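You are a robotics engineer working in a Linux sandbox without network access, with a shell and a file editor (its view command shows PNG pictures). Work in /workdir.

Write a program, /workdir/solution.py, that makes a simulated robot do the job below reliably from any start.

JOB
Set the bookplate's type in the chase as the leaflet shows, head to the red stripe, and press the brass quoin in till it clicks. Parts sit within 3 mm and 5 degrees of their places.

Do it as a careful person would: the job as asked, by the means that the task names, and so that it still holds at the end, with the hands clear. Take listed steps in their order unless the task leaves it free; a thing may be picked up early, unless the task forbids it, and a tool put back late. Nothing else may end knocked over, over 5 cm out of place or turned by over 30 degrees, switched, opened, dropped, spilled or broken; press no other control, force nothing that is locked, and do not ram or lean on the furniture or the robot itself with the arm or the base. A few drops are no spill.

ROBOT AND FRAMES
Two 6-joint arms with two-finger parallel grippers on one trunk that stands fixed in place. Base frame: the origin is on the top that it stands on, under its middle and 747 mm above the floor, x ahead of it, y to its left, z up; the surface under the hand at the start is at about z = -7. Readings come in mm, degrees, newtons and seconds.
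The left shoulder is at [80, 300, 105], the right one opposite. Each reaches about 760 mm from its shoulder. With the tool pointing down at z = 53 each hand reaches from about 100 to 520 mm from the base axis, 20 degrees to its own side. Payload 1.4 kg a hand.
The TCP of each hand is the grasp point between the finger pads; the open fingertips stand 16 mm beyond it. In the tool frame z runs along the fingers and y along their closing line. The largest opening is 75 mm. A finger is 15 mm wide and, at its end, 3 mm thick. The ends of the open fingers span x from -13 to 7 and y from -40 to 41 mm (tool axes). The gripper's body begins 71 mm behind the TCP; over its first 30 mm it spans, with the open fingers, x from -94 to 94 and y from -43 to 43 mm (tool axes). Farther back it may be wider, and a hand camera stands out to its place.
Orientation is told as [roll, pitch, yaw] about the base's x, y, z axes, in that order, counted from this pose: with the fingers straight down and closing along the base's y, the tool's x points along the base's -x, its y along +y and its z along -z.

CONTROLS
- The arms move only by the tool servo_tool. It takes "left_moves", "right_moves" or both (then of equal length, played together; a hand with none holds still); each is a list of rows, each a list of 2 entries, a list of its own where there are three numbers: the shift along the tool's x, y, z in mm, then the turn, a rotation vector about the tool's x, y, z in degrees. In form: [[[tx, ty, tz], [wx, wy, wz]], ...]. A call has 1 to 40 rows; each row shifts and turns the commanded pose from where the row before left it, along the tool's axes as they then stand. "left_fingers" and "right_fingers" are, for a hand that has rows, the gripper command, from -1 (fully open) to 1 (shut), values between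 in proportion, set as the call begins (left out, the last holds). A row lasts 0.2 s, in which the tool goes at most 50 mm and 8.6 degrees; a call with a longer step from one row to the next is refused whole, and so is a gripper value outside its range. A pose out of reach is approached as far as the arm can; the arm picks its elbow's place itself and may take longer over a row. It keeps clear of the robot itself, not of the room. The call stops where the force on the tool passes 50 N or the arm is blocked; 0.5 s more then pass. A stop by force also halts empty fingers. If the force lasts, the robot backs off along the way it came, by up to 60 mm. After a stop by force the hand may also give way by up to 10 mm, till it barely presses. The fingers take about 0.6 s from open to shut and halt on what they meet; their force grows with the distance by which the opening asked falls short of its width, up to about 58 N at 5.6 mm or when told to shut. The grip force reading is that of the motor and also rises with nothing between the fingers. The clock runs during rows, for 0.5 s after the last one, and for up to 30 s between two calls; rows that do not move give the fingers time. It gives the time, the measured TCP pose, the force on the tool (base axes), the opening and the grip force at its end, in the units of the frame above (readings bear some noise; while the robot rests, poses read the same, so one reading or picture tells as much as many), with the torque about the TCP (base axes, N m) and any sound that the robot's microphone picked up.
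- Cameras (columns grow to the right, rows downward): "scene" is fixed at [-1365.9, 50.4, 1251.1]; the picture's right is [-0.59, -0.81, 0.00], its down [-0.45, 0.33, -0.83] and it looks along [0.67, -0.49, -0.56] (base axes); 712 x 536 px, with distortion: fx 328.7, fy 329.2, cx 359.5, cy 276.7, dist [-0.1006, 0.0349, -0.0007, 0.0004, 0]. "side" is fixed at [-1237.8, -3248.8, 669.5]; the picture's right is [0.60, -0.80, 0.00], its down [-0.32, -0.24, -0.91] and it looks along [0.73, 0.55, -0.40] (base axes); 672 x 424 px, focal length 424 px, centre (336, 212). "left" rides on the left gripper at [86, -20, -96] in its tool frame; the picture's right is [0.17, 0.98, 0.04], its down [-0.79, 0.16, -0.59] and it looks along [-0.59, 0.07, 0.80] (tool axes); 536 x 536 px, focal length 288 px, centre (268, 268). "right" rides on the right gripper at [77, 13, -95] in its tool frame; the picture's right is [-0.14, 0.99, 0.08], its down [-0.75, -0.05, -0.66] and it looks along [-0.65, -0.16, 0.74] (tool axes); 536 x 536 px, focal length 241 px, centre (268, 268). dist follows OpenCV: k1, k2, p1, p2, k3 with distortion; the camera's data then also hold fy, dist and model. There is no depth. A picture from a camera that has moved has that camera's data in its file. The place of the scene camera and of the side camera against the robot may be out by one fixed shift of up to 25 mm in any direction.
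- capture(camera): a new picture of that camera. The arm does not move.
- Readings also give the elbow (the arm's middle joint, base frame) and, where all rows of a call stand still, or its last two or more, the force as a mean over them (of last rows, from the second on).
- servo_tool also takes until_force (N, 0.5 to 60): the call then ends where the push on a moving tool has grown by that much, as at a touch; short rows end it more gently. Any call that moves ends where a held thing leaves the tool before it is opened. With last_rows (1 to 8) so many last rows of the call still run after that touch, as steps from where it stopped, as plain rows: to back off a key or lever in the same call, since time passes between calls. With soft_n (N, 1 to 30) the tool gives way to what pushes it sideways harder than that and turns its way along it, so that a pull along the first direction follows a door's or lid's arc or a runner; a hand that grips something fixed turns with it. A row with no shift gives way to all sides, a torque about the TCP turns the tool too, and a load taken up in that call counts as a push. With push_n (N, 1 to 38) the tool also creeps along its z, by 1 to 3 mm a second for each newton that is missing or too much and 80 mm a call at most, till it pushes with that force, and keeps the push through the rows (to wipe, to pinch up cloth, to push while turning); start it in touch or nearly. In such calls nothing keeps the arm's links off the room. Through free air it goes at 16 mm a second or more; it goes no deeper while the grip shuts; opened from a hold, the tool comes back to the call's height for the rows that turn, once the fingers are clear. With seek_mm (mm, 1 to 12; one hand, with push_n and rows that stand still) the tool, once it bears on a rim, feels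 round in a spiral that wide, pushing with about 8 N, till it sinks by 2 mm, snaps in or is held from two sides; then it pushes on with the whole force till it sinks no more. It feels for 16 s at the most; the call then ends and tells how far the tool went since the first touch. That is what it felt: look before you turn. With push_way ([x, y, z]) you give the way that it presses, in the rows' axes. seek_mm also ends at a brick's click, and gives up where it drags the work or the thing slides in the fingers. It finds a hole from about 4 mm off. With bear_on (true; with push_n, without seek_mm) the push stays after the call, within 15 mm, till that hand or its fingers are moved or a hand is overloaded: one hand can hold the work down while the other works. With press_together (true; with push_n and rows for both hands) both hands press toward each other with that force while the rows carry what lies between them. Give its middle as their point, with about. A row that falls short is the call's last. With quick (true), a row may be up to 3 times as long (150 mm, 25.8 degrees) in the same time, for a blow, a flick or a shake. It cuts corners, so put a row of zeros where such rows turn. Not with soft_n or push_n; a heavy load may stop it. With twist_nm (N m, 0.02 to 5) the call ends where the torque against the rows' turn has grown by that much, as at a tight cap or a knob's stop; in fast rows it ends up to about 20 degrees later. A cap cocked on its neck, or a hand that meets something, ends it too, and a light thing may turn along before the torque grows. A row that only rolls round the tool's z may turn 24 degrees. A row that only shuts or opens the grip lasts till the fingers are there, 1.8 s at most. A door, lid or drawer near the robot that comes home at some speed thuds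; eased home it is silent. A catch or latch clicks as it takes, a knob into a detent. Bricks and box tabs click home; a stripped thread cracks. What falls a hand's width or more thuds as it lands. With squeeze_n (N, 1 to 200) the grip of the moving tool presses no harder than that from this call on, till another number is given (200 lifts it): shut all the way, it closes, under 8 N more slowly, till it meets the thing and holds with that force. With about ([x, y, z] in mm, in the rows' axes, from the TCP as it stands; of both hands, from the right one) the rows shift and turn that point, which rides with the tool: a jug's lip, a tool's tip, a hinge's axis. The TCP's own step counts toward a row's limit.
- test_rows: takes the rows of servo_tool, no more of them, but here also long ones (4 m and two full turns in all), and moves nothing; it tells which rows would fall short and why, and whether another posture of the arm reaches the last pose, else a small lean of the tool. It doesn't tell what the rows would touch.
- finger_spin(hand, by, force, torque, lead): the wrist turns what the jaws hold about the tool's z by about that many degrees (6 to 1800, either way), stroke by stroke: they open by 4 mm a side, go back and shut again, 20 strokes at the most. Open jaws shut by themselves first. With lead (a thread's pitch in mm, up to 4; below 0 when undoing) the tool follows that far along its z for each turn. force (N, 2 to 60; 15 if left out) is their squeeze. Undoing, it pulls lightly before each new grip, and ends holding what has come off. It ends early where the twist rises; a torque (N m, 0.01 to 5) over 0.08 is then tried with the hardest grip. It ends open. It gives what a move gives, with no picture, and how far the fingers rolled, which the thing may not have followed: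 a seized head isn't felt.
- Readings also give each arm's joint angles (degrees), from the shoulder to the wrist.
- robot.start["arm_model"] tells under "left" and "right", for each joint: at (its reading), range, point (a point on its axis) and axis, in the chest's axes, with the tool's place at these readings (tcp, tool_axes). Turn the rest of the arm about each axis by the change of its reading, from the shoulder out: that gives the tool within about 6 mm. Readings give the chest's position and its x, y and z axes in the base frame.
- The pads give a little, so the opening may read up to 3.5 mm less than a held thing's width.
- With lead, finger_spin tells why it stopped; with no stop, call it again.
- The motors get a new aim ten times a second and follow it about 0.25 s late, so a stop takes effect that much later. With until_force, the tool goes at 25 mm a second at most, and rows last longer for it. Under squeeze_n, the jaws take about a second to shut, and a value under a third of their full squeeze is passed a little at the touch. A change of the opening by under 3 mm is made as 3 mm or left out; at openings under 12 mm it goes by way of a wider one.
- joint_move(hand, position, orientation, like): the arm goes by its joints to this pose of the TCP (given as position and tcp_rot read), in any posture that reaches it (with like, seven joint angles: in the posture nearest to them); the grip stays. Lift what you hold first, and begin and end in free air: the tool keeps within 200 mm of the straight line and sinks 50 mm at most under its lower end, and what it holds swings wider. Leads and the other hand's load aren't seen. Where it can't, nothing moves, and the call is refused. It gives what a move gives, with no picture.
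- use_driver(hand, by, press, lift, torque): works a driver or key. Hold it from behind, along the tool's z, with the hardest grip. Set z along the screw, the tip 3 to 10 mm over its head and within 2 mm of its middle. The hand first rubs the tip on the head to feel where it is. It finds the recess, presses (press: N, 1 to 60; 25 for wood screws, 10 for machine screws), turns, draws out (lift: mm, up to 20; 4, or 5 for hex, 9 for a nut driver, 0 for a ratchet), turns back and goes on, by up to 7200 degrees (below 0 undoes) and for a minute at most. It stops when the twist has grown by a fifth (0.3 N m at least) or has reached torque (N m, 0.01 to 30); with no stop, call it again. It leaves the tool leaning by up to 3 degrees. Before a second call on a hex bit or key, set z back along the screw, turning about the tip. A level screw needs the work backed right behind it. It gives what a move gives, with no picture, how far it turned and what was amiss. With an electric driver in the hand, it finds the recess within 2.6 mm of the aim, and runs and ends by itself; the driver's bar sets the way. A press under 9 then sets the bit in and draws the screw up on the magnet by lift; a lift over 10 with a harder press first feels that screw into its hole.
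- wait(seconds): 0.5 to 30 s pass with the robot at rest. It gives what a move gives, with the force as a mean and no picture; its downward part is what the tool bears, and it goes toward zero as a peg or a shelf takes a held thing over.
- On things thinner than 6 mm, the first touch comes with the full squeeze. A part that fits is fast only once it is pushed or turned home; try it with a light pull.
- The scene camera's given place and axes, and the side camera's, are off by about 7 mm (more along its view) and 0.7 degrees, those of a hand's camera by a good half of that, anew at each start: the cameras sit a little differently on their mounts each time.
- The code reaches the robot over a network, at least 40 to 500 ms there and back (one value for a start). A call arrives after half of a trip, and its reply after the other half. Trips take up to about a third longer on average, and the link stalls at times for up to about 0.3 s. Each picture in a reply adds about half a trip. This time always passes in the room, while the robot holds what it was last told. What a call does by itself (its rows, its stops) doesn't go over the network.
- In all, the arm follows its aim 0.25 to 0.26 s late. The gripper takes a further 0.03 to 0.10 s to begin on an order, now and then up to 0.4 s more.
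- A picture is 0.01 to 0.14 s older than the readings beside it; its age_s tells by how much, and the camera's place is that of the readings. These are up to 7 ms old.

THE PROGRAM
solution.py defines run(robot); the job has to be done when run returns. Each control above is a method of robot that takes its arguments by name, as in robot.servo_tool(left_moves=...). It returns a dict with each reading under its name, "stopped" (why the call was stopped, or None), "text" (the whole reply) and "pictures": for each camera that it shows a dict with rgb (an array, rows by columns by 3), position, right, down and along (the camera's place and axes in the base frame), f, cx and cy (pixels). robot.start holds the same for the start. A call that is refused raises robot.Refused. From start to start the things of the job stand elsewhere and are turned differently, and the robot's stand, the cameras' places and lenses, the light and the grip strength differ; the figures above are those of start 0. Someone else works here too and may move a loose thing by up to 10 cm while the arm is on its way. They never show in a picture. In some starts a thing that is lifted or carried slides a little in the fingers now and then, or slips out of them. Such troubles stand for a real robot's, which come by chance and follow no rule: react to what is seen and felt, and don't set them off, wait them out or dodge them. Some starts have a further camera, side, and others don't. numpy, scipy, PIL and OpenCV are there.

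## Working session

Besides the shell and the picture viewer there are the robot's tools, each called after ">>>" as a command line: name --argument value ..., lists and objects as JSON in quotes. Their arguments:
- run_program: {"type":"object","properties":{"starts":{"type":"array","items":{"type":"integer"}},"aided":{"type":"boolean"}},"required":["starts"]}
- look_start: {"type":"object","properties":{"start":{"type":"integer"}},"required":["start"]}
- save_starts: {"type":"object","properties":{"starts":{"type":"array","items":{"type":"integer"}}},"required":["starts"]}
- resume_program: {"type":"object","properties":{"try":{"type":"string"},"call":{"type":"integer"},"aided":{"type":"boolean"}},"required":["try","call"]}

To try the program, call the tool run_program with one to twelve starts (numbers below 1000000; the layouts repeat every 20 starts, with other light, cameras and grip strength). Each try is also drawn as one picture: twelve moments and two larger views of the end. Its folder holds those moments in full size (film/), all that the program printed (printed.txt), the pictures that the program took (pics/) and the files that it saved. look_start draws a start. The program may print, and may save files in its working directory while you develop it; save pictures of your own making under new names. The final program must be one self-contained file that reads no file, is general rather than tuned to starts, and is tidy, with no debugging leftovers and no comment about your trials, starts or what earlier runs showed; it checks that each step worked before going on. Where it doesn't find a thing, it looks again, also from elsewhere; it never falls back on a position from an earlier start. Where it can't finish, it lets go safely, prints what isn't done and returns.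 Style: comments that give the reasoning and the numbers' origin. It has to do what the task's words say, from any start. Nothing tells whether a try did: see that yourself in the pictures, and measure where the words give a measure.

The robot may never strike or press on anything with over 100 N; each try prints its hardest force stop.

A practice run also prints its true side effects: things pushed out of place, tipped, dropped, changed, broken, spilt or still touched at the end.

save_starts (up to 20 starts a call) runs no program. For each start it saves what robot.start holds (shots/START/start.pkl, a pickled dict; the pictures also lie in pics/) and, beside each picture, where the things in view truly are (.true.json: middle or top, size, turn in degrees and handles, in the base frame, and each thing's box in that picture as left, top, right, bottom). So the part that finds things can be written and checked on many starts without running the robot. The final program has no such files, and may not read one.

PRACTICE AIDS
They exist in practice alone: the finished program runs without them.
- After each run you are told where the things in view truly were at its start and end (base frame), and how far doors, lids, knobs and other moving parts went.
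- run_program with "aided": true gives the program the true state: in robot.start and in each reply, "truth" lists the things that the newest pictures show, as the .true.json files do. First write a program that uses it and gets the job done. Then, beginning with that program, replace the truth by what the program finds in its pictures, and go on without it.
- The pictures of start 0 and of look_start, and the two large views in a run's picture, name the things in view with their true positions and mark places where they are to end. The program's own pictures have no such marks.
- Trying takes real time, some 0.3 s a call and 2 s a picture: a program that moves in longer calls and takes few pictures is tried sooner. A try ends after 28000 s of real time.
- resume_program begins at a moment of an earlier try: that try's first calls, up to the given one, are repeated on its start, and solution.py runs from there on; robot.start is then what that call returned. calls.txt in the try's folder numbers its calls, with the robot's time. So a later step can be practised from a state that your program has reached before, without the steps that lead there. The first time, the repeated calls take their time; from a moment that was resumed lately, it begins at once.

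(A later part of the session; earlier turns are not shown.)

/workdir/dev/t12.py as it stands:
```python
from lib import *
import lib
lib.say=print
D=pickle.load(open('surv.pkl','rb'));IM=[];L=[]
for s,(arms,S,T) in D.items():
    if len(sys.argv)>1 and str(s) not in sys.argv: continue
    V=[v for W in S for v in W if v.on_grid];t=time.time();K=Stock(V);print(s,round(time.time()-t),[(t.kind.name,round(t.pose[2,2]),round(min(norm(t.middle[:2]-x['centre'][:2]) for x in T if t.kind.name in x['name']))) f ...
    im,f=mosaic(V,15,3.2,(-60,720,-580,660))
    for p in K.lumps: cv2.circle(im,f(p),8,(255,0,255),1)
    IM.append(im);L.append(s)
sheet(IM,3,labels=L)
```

```bash
cd /workdir/dev && wc -l src/* && cat src/90_job*
```

```text
   156 src/10_geometry.py
   199 src/20_view.py
   168 src/30_edges.py
   145 src/40_hand.py
   197 src/50_arm.py
   178 src/60_parts.py
   179 src/70_find.py
   181 src/75_stock.py
    57 src/80_room.py
   197 src/85_plan.py
   414 src/90_job.py
  2071 total
# ======================================================================================
# Looking about, taking parts and putting them down
# ======================================================================================

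# Postures of the left arm (mirrored for the right) from which its camera sees its half of the
# mat. The hand stays high and near its own foot, where nothing tall stands.
SURVEY = np.array([[10, -20, 100, 85, 15, 85], [20, -20, 100, 85, -15, 85], [-10, -30, 115, 85, -30, 105],
                   [-30, 5, 87, 85, 0, 10], [-35, -10, 92, 85, 0, -80], [-20, -30, 112, 85, 30, -110],
                   [0, -25, 112, 85, 0, 0], PARKED])


def raised(pose, height):
    return shift(z=height) @ pose


class Hands:
    """Both arms, of which one works at a time while the other is parked."""

    def __init__(self, robot):
        self.arms = [Arm(robot, side) for side in SIDE]
        self.room = self.stock = None
        self.in_hand = self.width = self.taken_from = None  # of the held part
        self.trying, self.shunned = None, []  # the tool pose now being worked at, and those that went wrong

    def tour(self):
        """Each arm's views from the survey postures."""
        surveys = []
        for arm in self.arms:
            surveys.append([])
            for posture in arm.mirrored(SURVEY):
                arm.travel([posture], FULL_OPENING)
                surveys[-1].append(arm.snap())
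        return surveys

    def survey(self):
        """Calibrate both arms on the mat's ruling, and find everything."""
        for arm in self.arms:
            arm.travel([arm.mirrored(PARKED)], FULL_OPENING)
        surveys = [views + [arm.first_view] for arm, views in zip(self.arms, self.tour())]
        calibrate(self.arms, surveys)
        views = [view for views in surveys for view in views if view.on_grid]
        self.room = Room(self.arm.grid)
        for view in views:
            self.room.carve(view)
        self.stock = Stock(views)
        for arm, views in zip(self.arms, surveys): [keep(self, view, arm) for view in views]  #D

    def look(self):
        view = self.arm.look()
        if view.on_grid:
            self.room.carve(view)
        if self.stock.held:
            self.see_held(view)
        keep(self, view, self.arm)  #D
        return view

    def see_held(self, view):
        """Follow the part in the fingers. Between them it can slide two ways and pivot."""
        held = self.stock.held
        pose, others = self.arm.pose @ self.in_hand, self.stock.screens(but=held)
        if not self.grips():
            raise Trouble(f"the {held.kind.name} has left the fingers")
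        free = abs(self.in_hand[1, :3]) < 0.7
        stayed = fit_edges([view], held.shape, pose, [0.3] * 3 + [0.5] * 3 + [0], 2, others)
        guess = search_edges([view], held.shape, pose, np.r_[8 * free, 20 * ~free], others)
        slid = fit_edges([view], held.shape, guess, np.r_[0.3 + free, 0.5 + 2 * ~free, 0], 3, others)
        # One camera judges distance poorly, so a slip counts only if it also shows across the picture.
        points = held.shape.pieces[:, 0][view.shows(carry(pose, held.shape.pieces[:, 0]))]
        pixels = norm(view.project(carry(slid.pose, points)) - view.project(carry(pose, points)))
        if slid.score > stayed.score + 0.08 or stayed.score < 0.45: say('  slip', to_vector(inv(pose) @ slid.pose).round(1), stayed.score, slid.score, pixels.mean(), self.arm.opening)  #D
        if slid.score > stayed.score + 0.12 and pixels.sum() > 2.5 * len(pixels):
            self.in_hand = inv(self.arm.pose) @ slid.pose
        held.pose = self.arm.pose @ self.in_hand

    def grips(self):
        return abs(self.arm.opening - (self.width - 1)) < 3  # the pads give by a millimetre

    def look_round(self, spot, sides=3):
        """Views of a spot from several sides, as far as the arms can get there."""
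        tools = np.array([flat(*spot[:2], 15, yaw) @ TOOL_DOWN @ turn(1, tilt) @ shift(z=-far)
                          for yaw in range(0, 360, 20) for tilt in (-15, 0, 15, 30, 45) for far in (90, 130, 180)])
        views, planner = [], self.planner()
        prices = np.array([planner.price(arm, tools, FULL_OPENING) + tools[:, 2, 3] / 100 for arm in self.arms])
        eyes = np.array([(tools @ arm.mount)[:, :3, 3] for arm in self.arms])
        while len(views) < sides and prices.min() < 6:
            changed = prices + [[arm is not self.arm] for arm in self.arms]
            a, t = np.unravel_index(changed.argmin(), prices.shape)
            self.go(self.arms[a], tools[t], FULL_OPENING)
            views.append(self.look())
            prices += 5 * np.exp(-(norm(eyes[..., :2] - eyes[a, t, :2]) / 100) ** 2)
        return views

    def search(self):
        """Look for missing parts: over the whole bench from afar, then from near, place by place."""
        stock = self.stock
        self.park()
        views = []
        for arm, own in zip(self.arms, self.tour()):
            for view in own:
                arm.locate(view)
            views += own
        stock.update(views, np.r_[BENCH.mean(0), 0], norm(np.ptp(BENCH, axis=0)) / 2)
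        for spot in [*stock.lumps, *level_grid(BENCH + [[110], [0]], 200, 0).reshape(-1, 3)]:
            if not stock.missing:
                return
            if views := self.look_round(spot, 2):
                stock.update(views, spot, 160)
        raise Trouble(f"the {stock.missing[0].name} cannot be found")

    # ---------------------------------------------------------------- moving

    def planner(self, but=None):
        self.room.settle(self.stock)
        return Planner(self.arms, self.room, self.stock, self.shunned, but)

    def park(self):
        self.arm.travel(self.planner().route(self.arm, self.arm.mirrored(PARKED), self.arm.opening))

    def go(self, arm, pose, opening=None, above=0.0):
        """Bring a hand to a pose, or to so far above it; the other arm makes way first."""
        if arm is not self.arm:
            self.park()
            self.arm = arm
        self.trying, posture = pose, arm.model.posture(raised(pose, above))
        arm.travel(self.planner().route(arm, posture, arm.opening if opening is None else opening), opening)

    def steer(self, point, goal, **how):
        """Move a frame that rides with the tool to a goal. Up to a degree of lean is left as it is:
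        so small a turn would be lost in the wrist's play, and the fingers would then miss."""
        lean = to_vector(self.arm.pose @ point @ inv(goal))[3:5]
        if norm(lean) < 1:
            goal = shift(*goal[:3, 3]) @ from_vector([0, 0, 0, *lean, 0]) @ shift(*-goal[:3, 3]) @ goal
        self.arm.move(goal @ inv(point), **how)

    def take(self, thing, hold, width):
        """From hovering over a part: look once more on the way down, grip it and lift it."""
        arm, stock = self.arm, self.stock
        self.steer(inv(hold), raised(thing.pose, 24))
        fit = fit_lying([self.look()], thing.shape, thing.pose, stock.screens(but=thing), reach=6)
        if fit.score < 0.3:
            raise Trouble(f"the {thing.kind.name} is no longer under the hand")
        self.steer(inv(hold), fit.pose, step=6, exact=True)
        arm.fingers(0)
        self.width, self.taken_from = width, fit.pose
        if not self.grips():
            raise Trouble(f"the fingers did not close on the {thing.kind.name}")
        # The fingers have centred and squared the part; along them it lies where it did.
        self.look()
        slip = to_vector(inv(arm.pose) @ fit.pose @ hold)
        in_hand = from_vector(slip * [1, 0, 1, 0, 1, 0]) @ inv(hold)
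        axis = abs(in_hand[1, :3]).argmax()
        roll = np.degrees(np.arcsin(in_hand[2, axis] * np.sign(in_hand[1, axis])))
        self.in_hand = about_pad(turn(0, -roll)) @ in_hand
        say('took', thing.kind.name, fit.score, slip.round(1), roll, arm.opening - width)  #D
        stock.loose.remove(thing)
        stock.held = thing
        arm.move(raised(arm.pose, HOVER))

    def let_go(self, spare):
        """Open the fingers by so much beyond the part, and lift the hand off it."""
        self.stock.held = None
        self.arm.fingers(self.width + spare)
        self.arm.move(raised(self.arm.pose, 16), step=4)
        self.arm.move(raised(self.arm.pose, HOVER - 20))

    def put_down(self, pose):
        """Set the held part on the mat, leaning a little if the hand finds that easier."""
        arm, thing, tools = self.arm, self.stock.held, []
        leans = np.array([0, -7, 7, -15, 15])
        for lean in leans:
            tool = pose @ inv(self.in_hand) @ about_pad(turn(1, lean))
            tools.append(raised(tool, -carry(tool @ self.in_hand, thing.shape.pieces[:, 0])[:, 2].min()))
        prices = self.planner().price(arm, np.array(tools), self.width + 10) + abs(leans) / 19
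        say('put', prices)  #D
        tool = tools[prices.argmin()]
        self.go(arm, tool, above=HOVER)
        if self.stock.strangers(self.look(), pose[:3, 3], thing.kind.size[0] / 2 + 25):
            raise Trouble(f"something lies where the {thing.kind.name} was to go")
        arm.move(raised(tool, 6))
        arm.move(raised(tool, -1), step=3, slack=12)
        thing.pose = pose
        self.stock.loose.append(thing)
        self.let_go(10)

    def put_aside(self):
        """Lay the held part on a free spot nearby, the same way up as it was."""
        held, planner = self.stock.held, self.planner()
        stops = planner.stops(held.kind, [held.kind.seated(self.taken_from)])
        prices = planner.price(self.arm, stops @ inv(self.in_hand), self.width + 10)
        self.put_down(stops[(prices + norm(stops[:, :3, 3] - self.arm.pose[:3, 3]) / 300).argmin()])

    def bring_on(self, thing, goal, by_mat=False):
        """Take a part one step toward its goal. True if it is now held as it has to be set."""
        step = self.planner(but=thing).next_step(thing, goal, by_mat)
        before = thing.pose
        self.go(step.arm, before @ step.hold, step.width + Planner.SPARE, above=HOVER)
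        view = self.look()
        self.stock.see_loose(view, thing)
        if self.stock.strangers(view, thing.middle, 100) or max(apart(before, thing.pose)) > 6:
            return False  # things lie otherwise than the plan had them
        self.take(thing, step.hold, step.width)
        if step.stop is not None:
            self.put_down(step.stop)
        return step.stop is None

    def back_off(self):
        """After a trouble: get the hand into free air, and empty."""
        arm, stock = self.arm, self.stock
        if stock.held and not self.grips():
            stock.held = None
        low = HOVER + 12 - carry(arm.pose, PAD)[2]
        if low > 10 and not stock.held:
            arm.fingers(arm.opening + 6, slack=30)
        arm.lift(max(low, 12))
        if stock.held:
            self.put_aside()


# ======================================================================================
# Setting the forme
# ======================================================================================

class Job(Hands):
    PATIENCE = 14  # troubles that are put up with

    def guide(self, slot, x, y, z, tilt=0.0, roll=0.0, step=3.0, slack=14.0, exact=False):
        """Bring the held part to an offset from its place. `tilt` lowers its left end, `roll` its foot side."""
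        goal = self.stock.chase.pose @ shift(*slot.place + [x, y, z]) @ turn(1, -tilt) @ turn(0, roll)
        self.steer(self.in_hand, goal, step=step, slack=slack, exact=exact)

    def check(self, slot):
        """Look where the held part is, as an offset from its place."""
        self.stock.see_chase(self.look())
        say('  at', self.stock.offset(slot, self.stock.held.pose).round(1), 'lag', (self.arm.lag @ self.stock.chase.pose[:3, :3]).round(1))  #D
        return self.stock.offset(slot, self.stock.held.pose)

    def line_up(self, slot, x, y, z, tilt=0.0, roll=0.0, within=3.0):
        for _ in range(3):
            self.guide(slot, x, y, z, tilt, roll, step=6, exact=within < 2)
            if norm((self.check(slot)[:3] - [x, y, z]) * [1, 1, 0.5]) < within:
                return

    def set_block(self, slot, x, y, top, wall):
        """Down beside its neighbour and then against it. A line's last block has no room for that on
        the floor, so it meets its neighbour above the wall and slides down along it."""
        level = wall + 4 if slot.closes_line else 3
        self.line_up(slot, x, y, top)
        self.guide(slot, x, y, level, step=5)
        self.guide(slot, -3.5, y, level)
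        self.guide(slot, -2.5, y, -3)

    def dip_in(self, slot, y, wall, tilt, roll=0.0):
        """A long part has a millimetre to spare at each end, less than the arm can be sure of. So it dips
        its left end in, feels the left wall with it, and comes down level along that."""
        level = wall + slot.kind.size[1] / 2 * np.sin(np.radians(roll))
        self.guide(slot, 3, y, level + 0.5, tilt, roll)
        self.guide(slot, -3.5, y, level + 0.5, tilt, roll)
        self.guide(slot, -3, y, level - 4, 0, roll)
        self.check(slot)  #D

    def set_strip(self, slot, ahead, y, top, wall):
        """Above the walls a strip first sweeps the line before it to the head. Then it backs off, since
        a finger needs 3 to 5 mm there. The bar has only 5.5 mm to the shoulders: it enters leaning
        back, which keeps the finger off the type, and then slides down along them."""
        self.line_up(slot, 0, y, top)
        self.guide(slot, 0, y, wall + 4, step=5)
        self.guide(slot, 0, 3, wall + 4, step=2)
        for other in ahead:
            other.thing.pose = self.stock.chase.pose @ shift(*other.place)
        y, roll = (-3.2, 10) if slot.kind.name == "bar" else (-7, 0)
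        self.guide(slot, 0, y, wall + 4)
        self.line_up(slot, 3, y, wall + 9, 4, roll, within=1.8)
        self.dip_in(slot, y, wall, 4, roll)
        self.guide(slot, -2, -7.5, wall - 3, 0, roll)
        self.guide(slot, -1, -7.5, wall - 5)
        self.guide(slot, -1, -7, -3)

    def set_quoin(self, slot, top, wall):
        """Its tapered foot finds the way between bar and wall. It is then pressed harder and harder,
        by aiming deeper and deeper, till it is heard; the last depth makes about 40 N."""
        y = (self.stock.offset(self.stock.slots[-2])[1] - 1.5) / 2  # the middle of the pocket, which is 1.5 mm wider
        self.arm.heard = ""
        self.line_up(slot, 3, y, top, 6, within=1.2)
        self.dip_in(slot, y, wall, 6)
        self.guide(slot, -1, y, 2)
        for depth in (5, 10, 15, 20, 24):
            z = self.check(slot)[2]
            if z > wall - 3 and depth > 10:
                break
            self.guide(slot, -0.5, y, z - depth, step=2, slack=32)
            say('  press', depth, self.arm.robot.last[self.arm.side + '_ft_force'], 'snap' in self.arm.heard)  #D
            if "snap" in self.arm.heard or "click" in self.arm.heard:
                return self.guide(slot, -0.5, y, -2)
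        raise Trouble("the quoin did not click")

    def set_in(self, slot):
        stock, kind = self.stock, slot.kind
        wall, top = stock.chase.rim - stock.chase.floor, stock.chase.type_top - stock.chase.floor + 5
        beside = [other for other in stock.filled if other.line == slot.line]
        ahead = [other for other in stock.filled if other.line == slot.line - 1]
        # It comes down 4 mm from its neighbour, and 8 mm from the line before, where a finger needs room.
        x = 4 + (stock.extent(beside)[1][0] - slot.place[0] + kind.size[0] / 2 if beside else -1)
        y = -8 + (stock.extent(ahead)[0][1] - slot.place[1] - kind.size[1] / 2 if ahead else 0)
        self.go(self.arm, stock.chase.pose @ shift(*slot.place + [x, y, 0]) @ inv(self.in_hand), above=top + 12)
        self.check(slot)
        if kind.ink:
            self.set_block(slot, x, y, top, wall)
        elif kind.name == "quoin":
            self.set_quoin(slot, top)
        else:
            self.set_strip(slot, ahead, y + 3, top, wall)
        x, y, z, _, _, yaw = self.check(slot)
        if z > wall / 2:
            raise Trouble(f"the {kind.name} did not go down")
        slot.thing = stock.held
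        slot.thing.pose = stock.chase.pose @ flat(*slot.place + [x, y, 0], yaw)
        self.let_go(3.5 if kind.name == "bar" else 5.5)
        self.see_forme(slot)

    def see_forme(self, slot):
        """Look at the slot's line, and at the one before if that may have been pushed."""
        view, first = self.look(), slot.line - (not slot.kind.ink)
        self.stock.see_chase(view)
        if astray := self.stock.see_set([view], [other for other in self.stock.filled if other.line >= first]):
            raise Trouble(f"the {astray[0].kind.name} does not stand as it was set")

    def push_home(self, slot):
        """Push a strip toward the head with the shut fingers. They lean back so that their ends
        touch first, low down, where the push cannot tip it over."""
        stock = self.stock
        x, y = stock.offset(slot)[:2]
        spot = slot.place + [x, -slot.kind.size[1] / 2 - 2.8, min(9, 0.6 * slot.kind.size[1])]
        turns = np.array([turn(0, 13) @ TOOL_DOWN @ turn(2, flip) @ turn(1, tilt)
                          for flip in (0, 180) for tilt in (0, -10, 10, -20, 20)])
        tools, planner = stock.chase.pose @ shift(*spot + [0, y - 4, 0]) @ turns @ shift(*-PAD), self.planner()
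        prices = np.array([planner.price(arm, tools, 0, in_chase=True) + 0.5 * (arm is not self.arm) for arm in self.arms])
        a, t = np.unravel_index(prices.argmin(), prices.shape)
        say('push', slot.kind.name, self.arms[a].side, t, prices.min())  #D

        def tips_to(y, z, step=12.0):
            self.steer(shift(*PAD), stock.chase.pose @ shift(*spot + [0, y, z]) @ turns[t], step=step)

        self.go(self.arms[a], tools[t], 0, above=40)
        stock.see_chase(self.look())
        tips_to(y - 4, 22)
        stock.see_chase(self.look())
        tips_to(y - 4, 0, step=5)
        tips_to(3, 0, step=2)
        self.look(); say('  pushed', (self.arm.lag @ stock.chase.pose[:3, :3]).round(1), (inv(stock.chase.pose) @ self.arm.pose @ shift(*PAD))[:3, 3] - spot)  #D
        slot.thing.pose = stock.chase.pose @ shift(*slot.place + [x, 0, 0])
        tips_to(-4, 0, step=4)
        tips_to(-4, 42)
        self.arm.fingers(50)
        self.see_forme(slot)

    def advance(self):
        """Do the next thing that the state of the forme calls for. False once nothing is left."""
        stock = self.stock
        empty = [slot for slot in stock.slots if not slot.thing]
        if not empty:
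            return False
        index = stock.slots.index(empty[0])
        slot, before = empty[0], stock.slots[index - 1]
        for later in stock.slots[index:]:
            if later.thing:  # set after a part that has since gone astray, so it has to come out again
                stock.loose.append(later.thing)
                later.thing = None
        in_the_way = [thing for thing in stock.loose if stock.chase.covers(thing.middle)]
        goal = stock.chase.pose @ shift(*slot.place)
        if stock.missing:
            self.search()
        elif in_the_way:
            self.bring_on(max(in_the_way, key=lambda thing: thing.middle[2]), goal, by_mat=True)
        elif before.kind.name in ("reglet", "bar") and stock.offset(before)[1] < -1.2:
            self.push_home(before)
        else:
            things = [thing for thing in stock.loose if thing.kind is slot.kind]
            if self.bring_on(max(things, key=lambda thing: thing.score), goal):
                self.set_in(slot)
        return True

    def recover(self):
        spot = carry(self.arm.pose, PAD) * [1, 1, 0]
        self.shunned.append(self.trying)
        self.back_off()
        self.stock.update(self.look_round(spot), spot, 160)

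    def work(self):
        troubles, upset = 0, False
        for _ in range(150):
            try:
                if not self.stock:
                    self.survey()
                elif upset:
                    self.recover()
                elif not self.advance():
                    self.stock.see_set(self.look_round(self.stock.chase.pose[:3, 3], 2), self.stock.filled)
                    return self.park()
                upset = False
            except Trouble as trouble:
                say('Trouble', trouble, [f.name for f in traceback.extract_tb(trouble.__traceback__)][1:])  #D
                troubles, upset = troubles + 1, True
                if troubles > 3: raise  #D
                if troubles > self.PATIENCE:
                    raise


def run(robot):
    robot = Spy(robot)  #D
    try:
        Job(robot).work()
    except Trouble as trouble:
        print(f"Not done: {trouble}")
```

```bash
cd /workdir/dev && time python3 t12.py 101 106 116 2>&1 | tail -70
```

```text
stock 0.9302721314006087 star:0.78 quoin:0.82~ missing [] lumps 16
101 17 [('reglet', 1, 8), ('bar', 1, 7), ('quoin', 0, 8)]
stock 0.9230578796493142 quoin:0.74~ missing [] lumps 8
106 16 [('reglet', 1, 2), ('bar', 1, 3), ('quoin', 0, 2)]
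stock 0.9389683144205593 star:0.76 quoin:0.70~ missing [] lumps 8
116 31 [('reglet', 1, 3), ('bar', 1, 3), ('quoin', 0, 2)]
real	1m4.667s
user	1m3.961s
sys	0m1.425s
```

```bash
cd /workdir/dev && cat src/10_geometry.py src/20_view.py
```

```text
import collections
import copy
import functools
import itertools

import cv2
import numpy as np
from scipy import fft, ndimage
from scipy.optimize import least_squares
from scipy.spatial.transform import Rotation


class Trouble(Exception):
    """A step did not work. Whoever catches this looks again and tries anew."""


# ======================================================================================
# Poses: 4 x 4 matrices, mm and degrees. "World" is the base frame with z = 0 on the mat.
# ======================================================================================

def turn(axis, degrees):
    """Turn about x (0), y (1) or z (2); an array of angles gives an array of poses."""
    angle = np.radians(degrees)
    pose = np.zeros(np.shape(angle) + (4, 4))
    i, j = (axis + 1) % 3, (axis + 2) % 3
    pose[..., 3, 3] = pose[..., axis, axis] = 1
    pose[..., i, i] = pose[..., j, j] = np.cos(angle)
    pose[..., j, i] = np.sin(angle)
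    pose[..., i, j] = -pose[..., j, i]
    return pose


def shift(x=0.0, y=0.0, z=0.0):
    pose = np.eye(4)
    pose[:3, 3] = x, y, z
    return pose


def flat(x, y, z, yaw):
    return shift(x, y, z) @ turn(2, yaw)


def from_vector(vector):
    """Pose from a shift (3 numbers) and a rotation vector (3 numbers)."""
    pose = shift(*vector[:3])
    pose[:3, :3] = cv2.Rodrigues(np.radians(np.asarray(vector[3:6], float)))[0]
    return pose


def to_vector(pose):
    return np.r_[pose[:3, 3], Rotation.from_matrix(pose[:3, :3]).as_rotvec(degrees=True)]


inv = np.linalg.inv


def norm(vectors):
    return np.linalg.norm(vectors, axis=-1)


def carry(pose, points):
    """Points given in the pose's own axes, expressed in its parent's."""
    return np.asarray(points, float) @ pose[:3, :3].T + pose[:3, 3]


def yaw_of(pose):
    return np.degrees(np.arctan2(pose[1, 0], pose[0, 0]))


def wrap(value, period=360.0):
    return (value + period / 2) % period - period / 2


def apart(a, b):
    """Distance and angle between two poses."""
    step = to_vector(inv(a) @ b)
    return norm(step[:3]), norm(step[3:])


def between(a, b, mm, degrees):
    """Poses along the straight way from a to b (without a), in steps no longer than given."""
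    step = to_vector(inv(a) @ b)
    count = int(max(1, np.ceil(norm(step[:3]) / mm), np.ceil(norm(step[3:]) / degrees)))
    return [a @ from_vector(step * (i + 1) / count) for i in range(count)]


# ======================================================================================
# Kinematics. The lengths are those of robot.start["arm_model"] with the upper arm
# upright, the forearm level and the tool down. Both arms use the same signs here.
# ======================================================================================

SIDE = {"left": 1, "right": -1}
TOOL_DOWN = np.diag([-1.0, 1.0, -1.0, 1.0])
SHOULDER_OUT, UPPER_ARM, FOREARM, WRIST_LINK = 20.0, 264.0, (245.0, 0.0, 60.0), 74.0
WRIST_TO_TCP = (-44.0, 0.0, -166.3)
# The ranges of arm_model, less a degree; the first joint never needs to face backward.
JOINT_RANGE = np.array([[-135, 135], [-87, 117], [15, 174], [-87, 87], [-87, 87], [-117, 117]], float)


def foot_of(side):
    return np.array([60.0, 300.0 * SIDE[side], 105.0])


def link_poses(side, joints):
    """Frames at shoulder, elbow, both wrist joints and TCP, for one or many postures."""
    q = np.moveaxis(np.asarray(joints, float), -1, 0)
    shoulder = shift(*foot_of(side)) @ turn(2, q[0]) @ shift(SHOULDER_OUT) @ turn(1, q[1])
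    elbow = shoulder @ shift(z=UPPER_ARM) @ turn(1, q[2] - 90)
    pitch = elbow @ shift(*FOREARM) @ turn(1, q[3] - 90)
    wrist = pitch @ shift(z=-WRIST_LINK) @ turn(0, q[4])
    return shoulder, elbow, pitch, wrist, wrist @ turn(2, q[5]) @ shift(*WRIST_TO_TCP) @ TOOL_DOWN


def forward(side, joints):
    return link_poses(side, joints)[-1]


def inverse(side, pose):
    """The elbow-up posture for one or many TCP poses. Where the arm is too short it comes
    out stretched straight, which is beyond the elbow's range."""
    hand = pose @ TOOL_DOWN
    wrist = (hand @ inv(shift(*WRIST_TO_TCP)))[..., :3, 3] - foot_of(side)
    swing = np.arctan2(wrist[..., 1], wrist[..., 0])
    rest = turn(2, -np.degrees(swing)) @ hand
    lean = np.arctan2(rest[..., 0, 2], rest[..., 2, 2])
    tilt = np.arcsin(np.clip(-rest[..., 1, 2], -1, 1))
    spin = np.arctan2(rest[..., 1, 0], rest[..., 1, 1])
    out = norm(wrist[..., :2]) - SHOULDER_OUT + WRIST_LINK * np.sin(lean)
    up = wrist[..., 2] + WRIST_LINK * np.cos(lean)
    fore = norm(FOREARM)
    span = np.clip(np.hypot(out, up), 20, UPPER_ARM + fore - 0.01)
    shoulder = np.arctan2(out, up) - np.arccos((UPPER_ARM**2 + span**2 - fore**2) / (2 * UPPER_ARM * span))
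    elbow = np.arccos((span**2 - UPPER_ARM**2 - fore**2) / (2 * UPPER_ARM * fore)) + np.arctan2(FOREARM[2], FOREARM[0])
    return np.degrees(np.stack([swing, shoulder, elbow, lean - shoulder - elbow + np.pi, tilt, spin], -1))


def joint_room(joints):
    """Degrees left to the nearest joint limit; below zero out of reach."""
    return np.minimum(joints - JOINT_RANGE[:, 0], JOINT_RANGE[:, 1] - joints).min(-1)


def gravity_torque(side, joints):
    """Weight's torque (N m) on joints 2 to 5. The masses are rough: the calibration
    fits a factor to each torque."""
    frames = link_poses(side, joints)
    at = [frame[..., :3, 3] for frame in frames[:4]]
    hand = at[3] - 70 * frames[3][..., :3, 2]
    lumps = [(1.3, (at[0] + at[1]) / 2), (1.0, (at[1] + at[2]) / 2), (0.9, at[3]), (0.8, hand)]
    torques = []
    for joint in range(4):
        axis = frames[joint][..., :3, 1 if joint < 3 else 0]
        lever = sum(mass * (centre - at[joint]) for mass, centre in lumps[joint:])
        torques.append((lever[..., 0] * axis[..., 1] - lever[..., 1] * axis[..., 0]) * 0.00981)
    return np.stack(torques, -1)


# ======================================================================================
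# Pictures, and the cutting mat's grid as a measuring target
# ======================================================================================

# The grey mat is ruled in 13 by 19 cells over 680 by 960 mm (measured against the arms' travel).
GRID_PITCH = np.array([680 / 13, 960 / 19])
GRID_HEIGHT = 0.6  # things stand this much lower than the ruling seems to lie


class View:
    """One picture. `pose` is the camera's (x right, y down, z along) in the world."""

    def __init__(self, picture):
        self.rgb = np.ascontiguousarray(picture["rgb"], np.uint8)
        self.focal = float(picture["f"])
        self.centre = np.array([picture["cx"], picture["cy"]], float) - 0.5  # counted in pixel middles
        self.size = np.array(self.rgb.shape[1::-1])
        u, _, v = np.linalg.svd(np.c_[picture["right"], picture["down"], picture["along"]])
        self.told_pose = shift(*picture["position"])
        self.told_pose[:3, :3] = u @ v
        self.pose = self.told_pose
        self.open_sight = np.ones(self.rgb.shape[:2], np.uint8)  # 0 where the own hand hides the room
        self.tint = np.zeros(2)  # the hue in which this camera shows the grey mat
        self.pieces, self.piece_hues = line_pieces(self.rgb)
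        self.on_grid = False

    @property
    def eye(self):
        return self.pose[:3, 3]

    def edges(self):
        return edge_field(self.rgb, 1.0, 0.04)

    def yellow(self):
        """High on bare wood and low on both the black and the red ink, even where that gleams."""
        return self.rgb @ np.float32([0, 1, -0.5])

    def project(self, points):
        local = (np.asarray(points, float) - self.eye) @ self.pose[:3, :3]
        return local[..., :2] / np.maximum(local[..., 2:], 1.0) * self.focal + self.centre

    def rays(self, pixels):
        """Directions in the camera's own axes."""
        slope = (np.asarray(pixels, float) - self.centre) / self.focal
        return np.concatenate([slope, np.ones(slope.shape[:-1] + (1,))], -1)

    def on_plane(self, pixels, height):
        rays = self.rays(pixels) @ self.pose[:3, :3].T
        return self.eye + rays * ((height - self.eye[2]) / np.minimum(rays[..., 2:], -1e-3))

    def shows(self, points, border=3):
        """Which points lie inside the picture and are not behind the own hand."""
        pixels = self.project(points)
        inside = ((pixels > border) & (pixels < self.size - 1 - border)).all(-1)
        index = np.clip(np.round(pixels), 0, self.size - 1).astype(int)
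        return inside & (self.open_sight[index[..., 1], index[..., 0]] > 0)


def sample(image, pixels):
    """Image values at an array (rows, columns, 2) of pixel positions."""
    where = np.clip(pixels, -1e4, 1e4).astype(np.float32)
    return cv2.remap(image, where, None, cv2.INTER_LINEAR, borderMode=cv2.BORDER_REPLICATE)


def hue(rgb):
    """Red against green and green against blue, as logarithms: these hardly change with the light."""
    levels = np.log(np.float32(rgb) + 12)
    return levels[..., :2] - levels[..., 1:]


def ridge_points(rgb):
    """Pixels on thin light lines with the same ground to either side: mask, exact places, normals."""
    grey = cv2.GaussianBlur(np.log(rgb.mean(2, dtype=np.float32) + 20), (0, 0), 1.1)
    first, second = np.float32([[-0.5, 0, 0.5]]), np.float32([[1, -2, 1]])
    gx, gy, xx, yy = (cv2.filter2D(grey, -1, k) for k in (first, first.T, second, second.T))
    xy = cv2.filter2D(gx, -1, first.T)
    a, b = (cv2.GaussianBlur(v, (0, 0), 1.0) for v in (yy - xx, -2 * xy))
    angle = 0.5 * np.arctan2(b, a)
    nx, ny = np.cos(angle), np.sin(angle)
    bend = -(xx * nx * nx + 2 * xy * nx * ny + yy * ny * ny)
    to_crest = (gx * nx + gy * ny) / np.maximum(bend, 1e-6)
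    pixels, normal = np.dstack(np.indices(grey.shape)[::-1]), np.dstack([nx, ny])
    one, other = sample(grey, pixels - 3.5 * normal), sample(grey, pixels + 3.5 * normal)
    rise = grey - np.maximum(one, other)
    # The thresholds lie just over the grain; the lines are 3 to 20 % lighter than the mat.
    mask = ((bend > 0.003) & (abs(to_crest) < 0.7) & (rise > 0.012)
            & (abs(one - other) < 0.03 + 0.5 * rise) & (np.hypot(a, b) > 0.0015))
    mask[:4] = mask[-4:] = mask[:, :4] = mask[:, -4:] = False
    return mask, pixels + to_crest[..., None] * normal, angle


def line_pieces(rgb):
    """Straight pieces of thin light lines, as (count, 2 ends, 2) pixels, and their hues."""
    mask, places, angle = ridge_points(rgb)
    runs = []
    for direction in np.arange(8) * np.pi / 8:
        alike = mask & (np.cos(2 * (angle - direction)) > 0.72)
        _, labels, stats, _ = cv2.connectedComponentsWithStats(alike.astype(np.uint8))
        for label in 1 + np.nonzero(stats[1:, 4] >= 12)[0]:
            x, y, w, h = stats[label, :4]
            rows, columns = np.nonzero(labels[y:y + h, x:x + w] == label)
            runs.append((rows + y, columns + x))
    used = np.zeros(mask.shape, bool)
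    pieces, colours = [], []
    for run in sorted(runs, key=lambda r: -len(r[0])):
        if used[run].mean() > 0.3:
            continue
        middle = places[run].mean(0)
        spread, axes = np.linalg.eigh(np.cov((places[run] - middle).T))
        half = np.sqrt(3 * spread[1]) * axes[:, 1]
        if spread[0] < 0.35**2 and norm(half) > 5.5:
            used[run] = True
            pieces.append([middle - half, middle + half])
            colours.append(rgb[run].mean(0))
    return np.reshape(pieces, (-1, 2, 2)), hue(np.reshape(colours, (-1, 3)))


def steep_pieces(view, pose):
    """Rays to the ends of the grey line pieces that the camera looks down on, and their lengths.
    (The green mat next door has a ruling of its own, and wood has a grain.)"""
    rays = view.rays(view.pieces)
    steep = ((rays @ pose[2, :3]) / norm(rays)).max(1, initial=-1) < -0.35
    steep &= norm((view.piece_hues - view.tint) / [0.12, 0.25]) < 1
    steep &= view.open_sight[tuple(np.round(view.pieces.mean(1)).astype(int).T[::-1])] > 0
    return rays[steep], norm(view.pieces[steep, 0] - view.pieces[steep, 1])


def search_grid(view, guess):
    """A first camera pose in the grid's axes, from a guess that may be 8 degrees and a
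    fifth of the height out. It holds but for quarter turns and whole cells; of those it
    takes the nearest to the guess."""
    rays, length = steep_pieces(view, guess)
    if len(rays) < 8:
        return None
    planes = np.cross(rays[:, 0], rays[:, 1])
    planes /= norm(planes)[:, None]
    # With the right tilt all lines run along two directions that are square to each other.
    best = (0.0, guess)
    for a, b in itertools.product(np.arange(-8.0, 8.1), repeat=2):
        tilted = from_vector([0, 0, 0, a, b, 0]) @ guess
        heading = np.degrees(np.arctan2(planes @ tilted[1, :3], planes @ tilted[0, :3]))
        votes = np.exp(-(wrap(heading[:, None] - heading, 90) / 1.2) ** 2) @ length
        if votes.max() > best[0]:
            best = (votes.max(), turn(2, -wrap(heading[votes.argmax()], 90)) @ tilted)
    normals = planes @ best[1][:3, :3].T
    family, each = (abs(normals[:, 1]) > abs(normals[:, 0])).astype(int), np.arange(len(rays))
    fair = abs(normals[each, 1 - family]) < 0.04

    def askew(vector):
        return ((normals @ from_vector(np.r_[0, 0, 0, vector])[:3, :3].T)[each, 1 - family] * length)[fair]

    fix = least_squares(lambda v: np.r_[askew(v), 0.1 * v], np.zeros(3), loss="cauchy", f_scale=0.3).x
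    pose = from_vector(np.r_[0, 0, 0, fix]) @ best[1]
    # At the right height the lines repeat with the pitch; their phase gives the position.
    world = rays @ pose[:3, :3].T
    slope = (world[each, :, family] / -world[..., 2]).mean(1)
    heights = guess[2, 3] * np.arange(0.8, 1.2, 0.002)
    waves = np.array([(length * fair * (family == k)) @ np.exp(2j * np.pi * np.outer(slope, heights) / GRID_PITCH[k])
                      for k in (0, 1)])
    peak = abs(waves).sum(0).argmax()
    phase = -np.angle(waves[:, peak]) / (2 * np.pi) * GRID_PITCH
    pose[:3, 3] = *(guess[:2, 3] + wrap(phase - guess[:2, 3], GRID_PITCH)), heights[peak]
    return pose


def refine_on_grid(view, start, trust):
    """Camera pose in the grid's axes from a start within a few mm, and the length of the
    lines that bear it out (pixels, in the poorer direction). `trust` is the start's
    spread (mm, degrees); it decides where the lines leave something open."""
    rays, length = steep_pieces(view, start)
    if len(rays) < 6:
        return start, 0.0
    each, pose = np.arange(len(rays)), start
    stiffness = 1 / np.repeat(trust, 3) ** 2
    for scale in (6.0, 3.0, 1.5, 0.8, 0.4, 0.3, 0.3):  # pixels; narrowing sheds the strays
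        world = rays @ pose[:3, :3].T
        ends = pose[:2, 3] + world[..., :2] * (pose[2, 3] / -world[..., 2:])
        family = abs(ends[:, 0] - ends[:, 1]).argmin(1)
        line = np.round(ends[each, :, family].mean(1) / GRID_PITCH[family]) * GRID_PITCH[family]
        # Each line spans a plane with the eye; a piece's ends should lie in it.
        plane = np.zeros((len(rays), 3))
        plane[each, family], plane[:, 2] = pose[2, 3], line - pose[family, 3]
        pixels = (view.focal / norm(plane @ pose[:3, :2]))[:, None]
        miss = (world * plane[:, None]).sum(2) * pixels
        by_shift = np.zeros(world.shape)
        by_shift[each, :, family], by_shift[..., 2] = -world[..., 2], world[each, :, family]
        slopes = np.concatenate([by_shift, np.radians(np.cross(world, plane[:, None]))], 2) * pixels[..., None]
        # A piece of 30 pixels is placed to about 0.2 pixels.
        weight = length / 30 / (1 + (miss**2).max(1) / scale**2) ** 2 / max(0.2, scale / 3) ** 2
        moved = np.r_[pose[:3, 3] - start[:3, 3], to_vector(pose @ inv(start))[3:]]
        step = np.linalg.solve(np.einsum("n,nki,nkj->ij", weight, slopes, slopes) + np.diag(stiffness),
                               -np.einsum("n,nki,nk->i", weight, slopes, miss) - stiffness * moved)
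        pose = shift(*pose[:3, 3]) @ from_vector(step) @ shift(*-pose[:3, 3]) @ pose
    good = abs(miss).max(1) < 0.7
    return pose, min(length[good & (family == k)].sum() for k in (0, 1))
```

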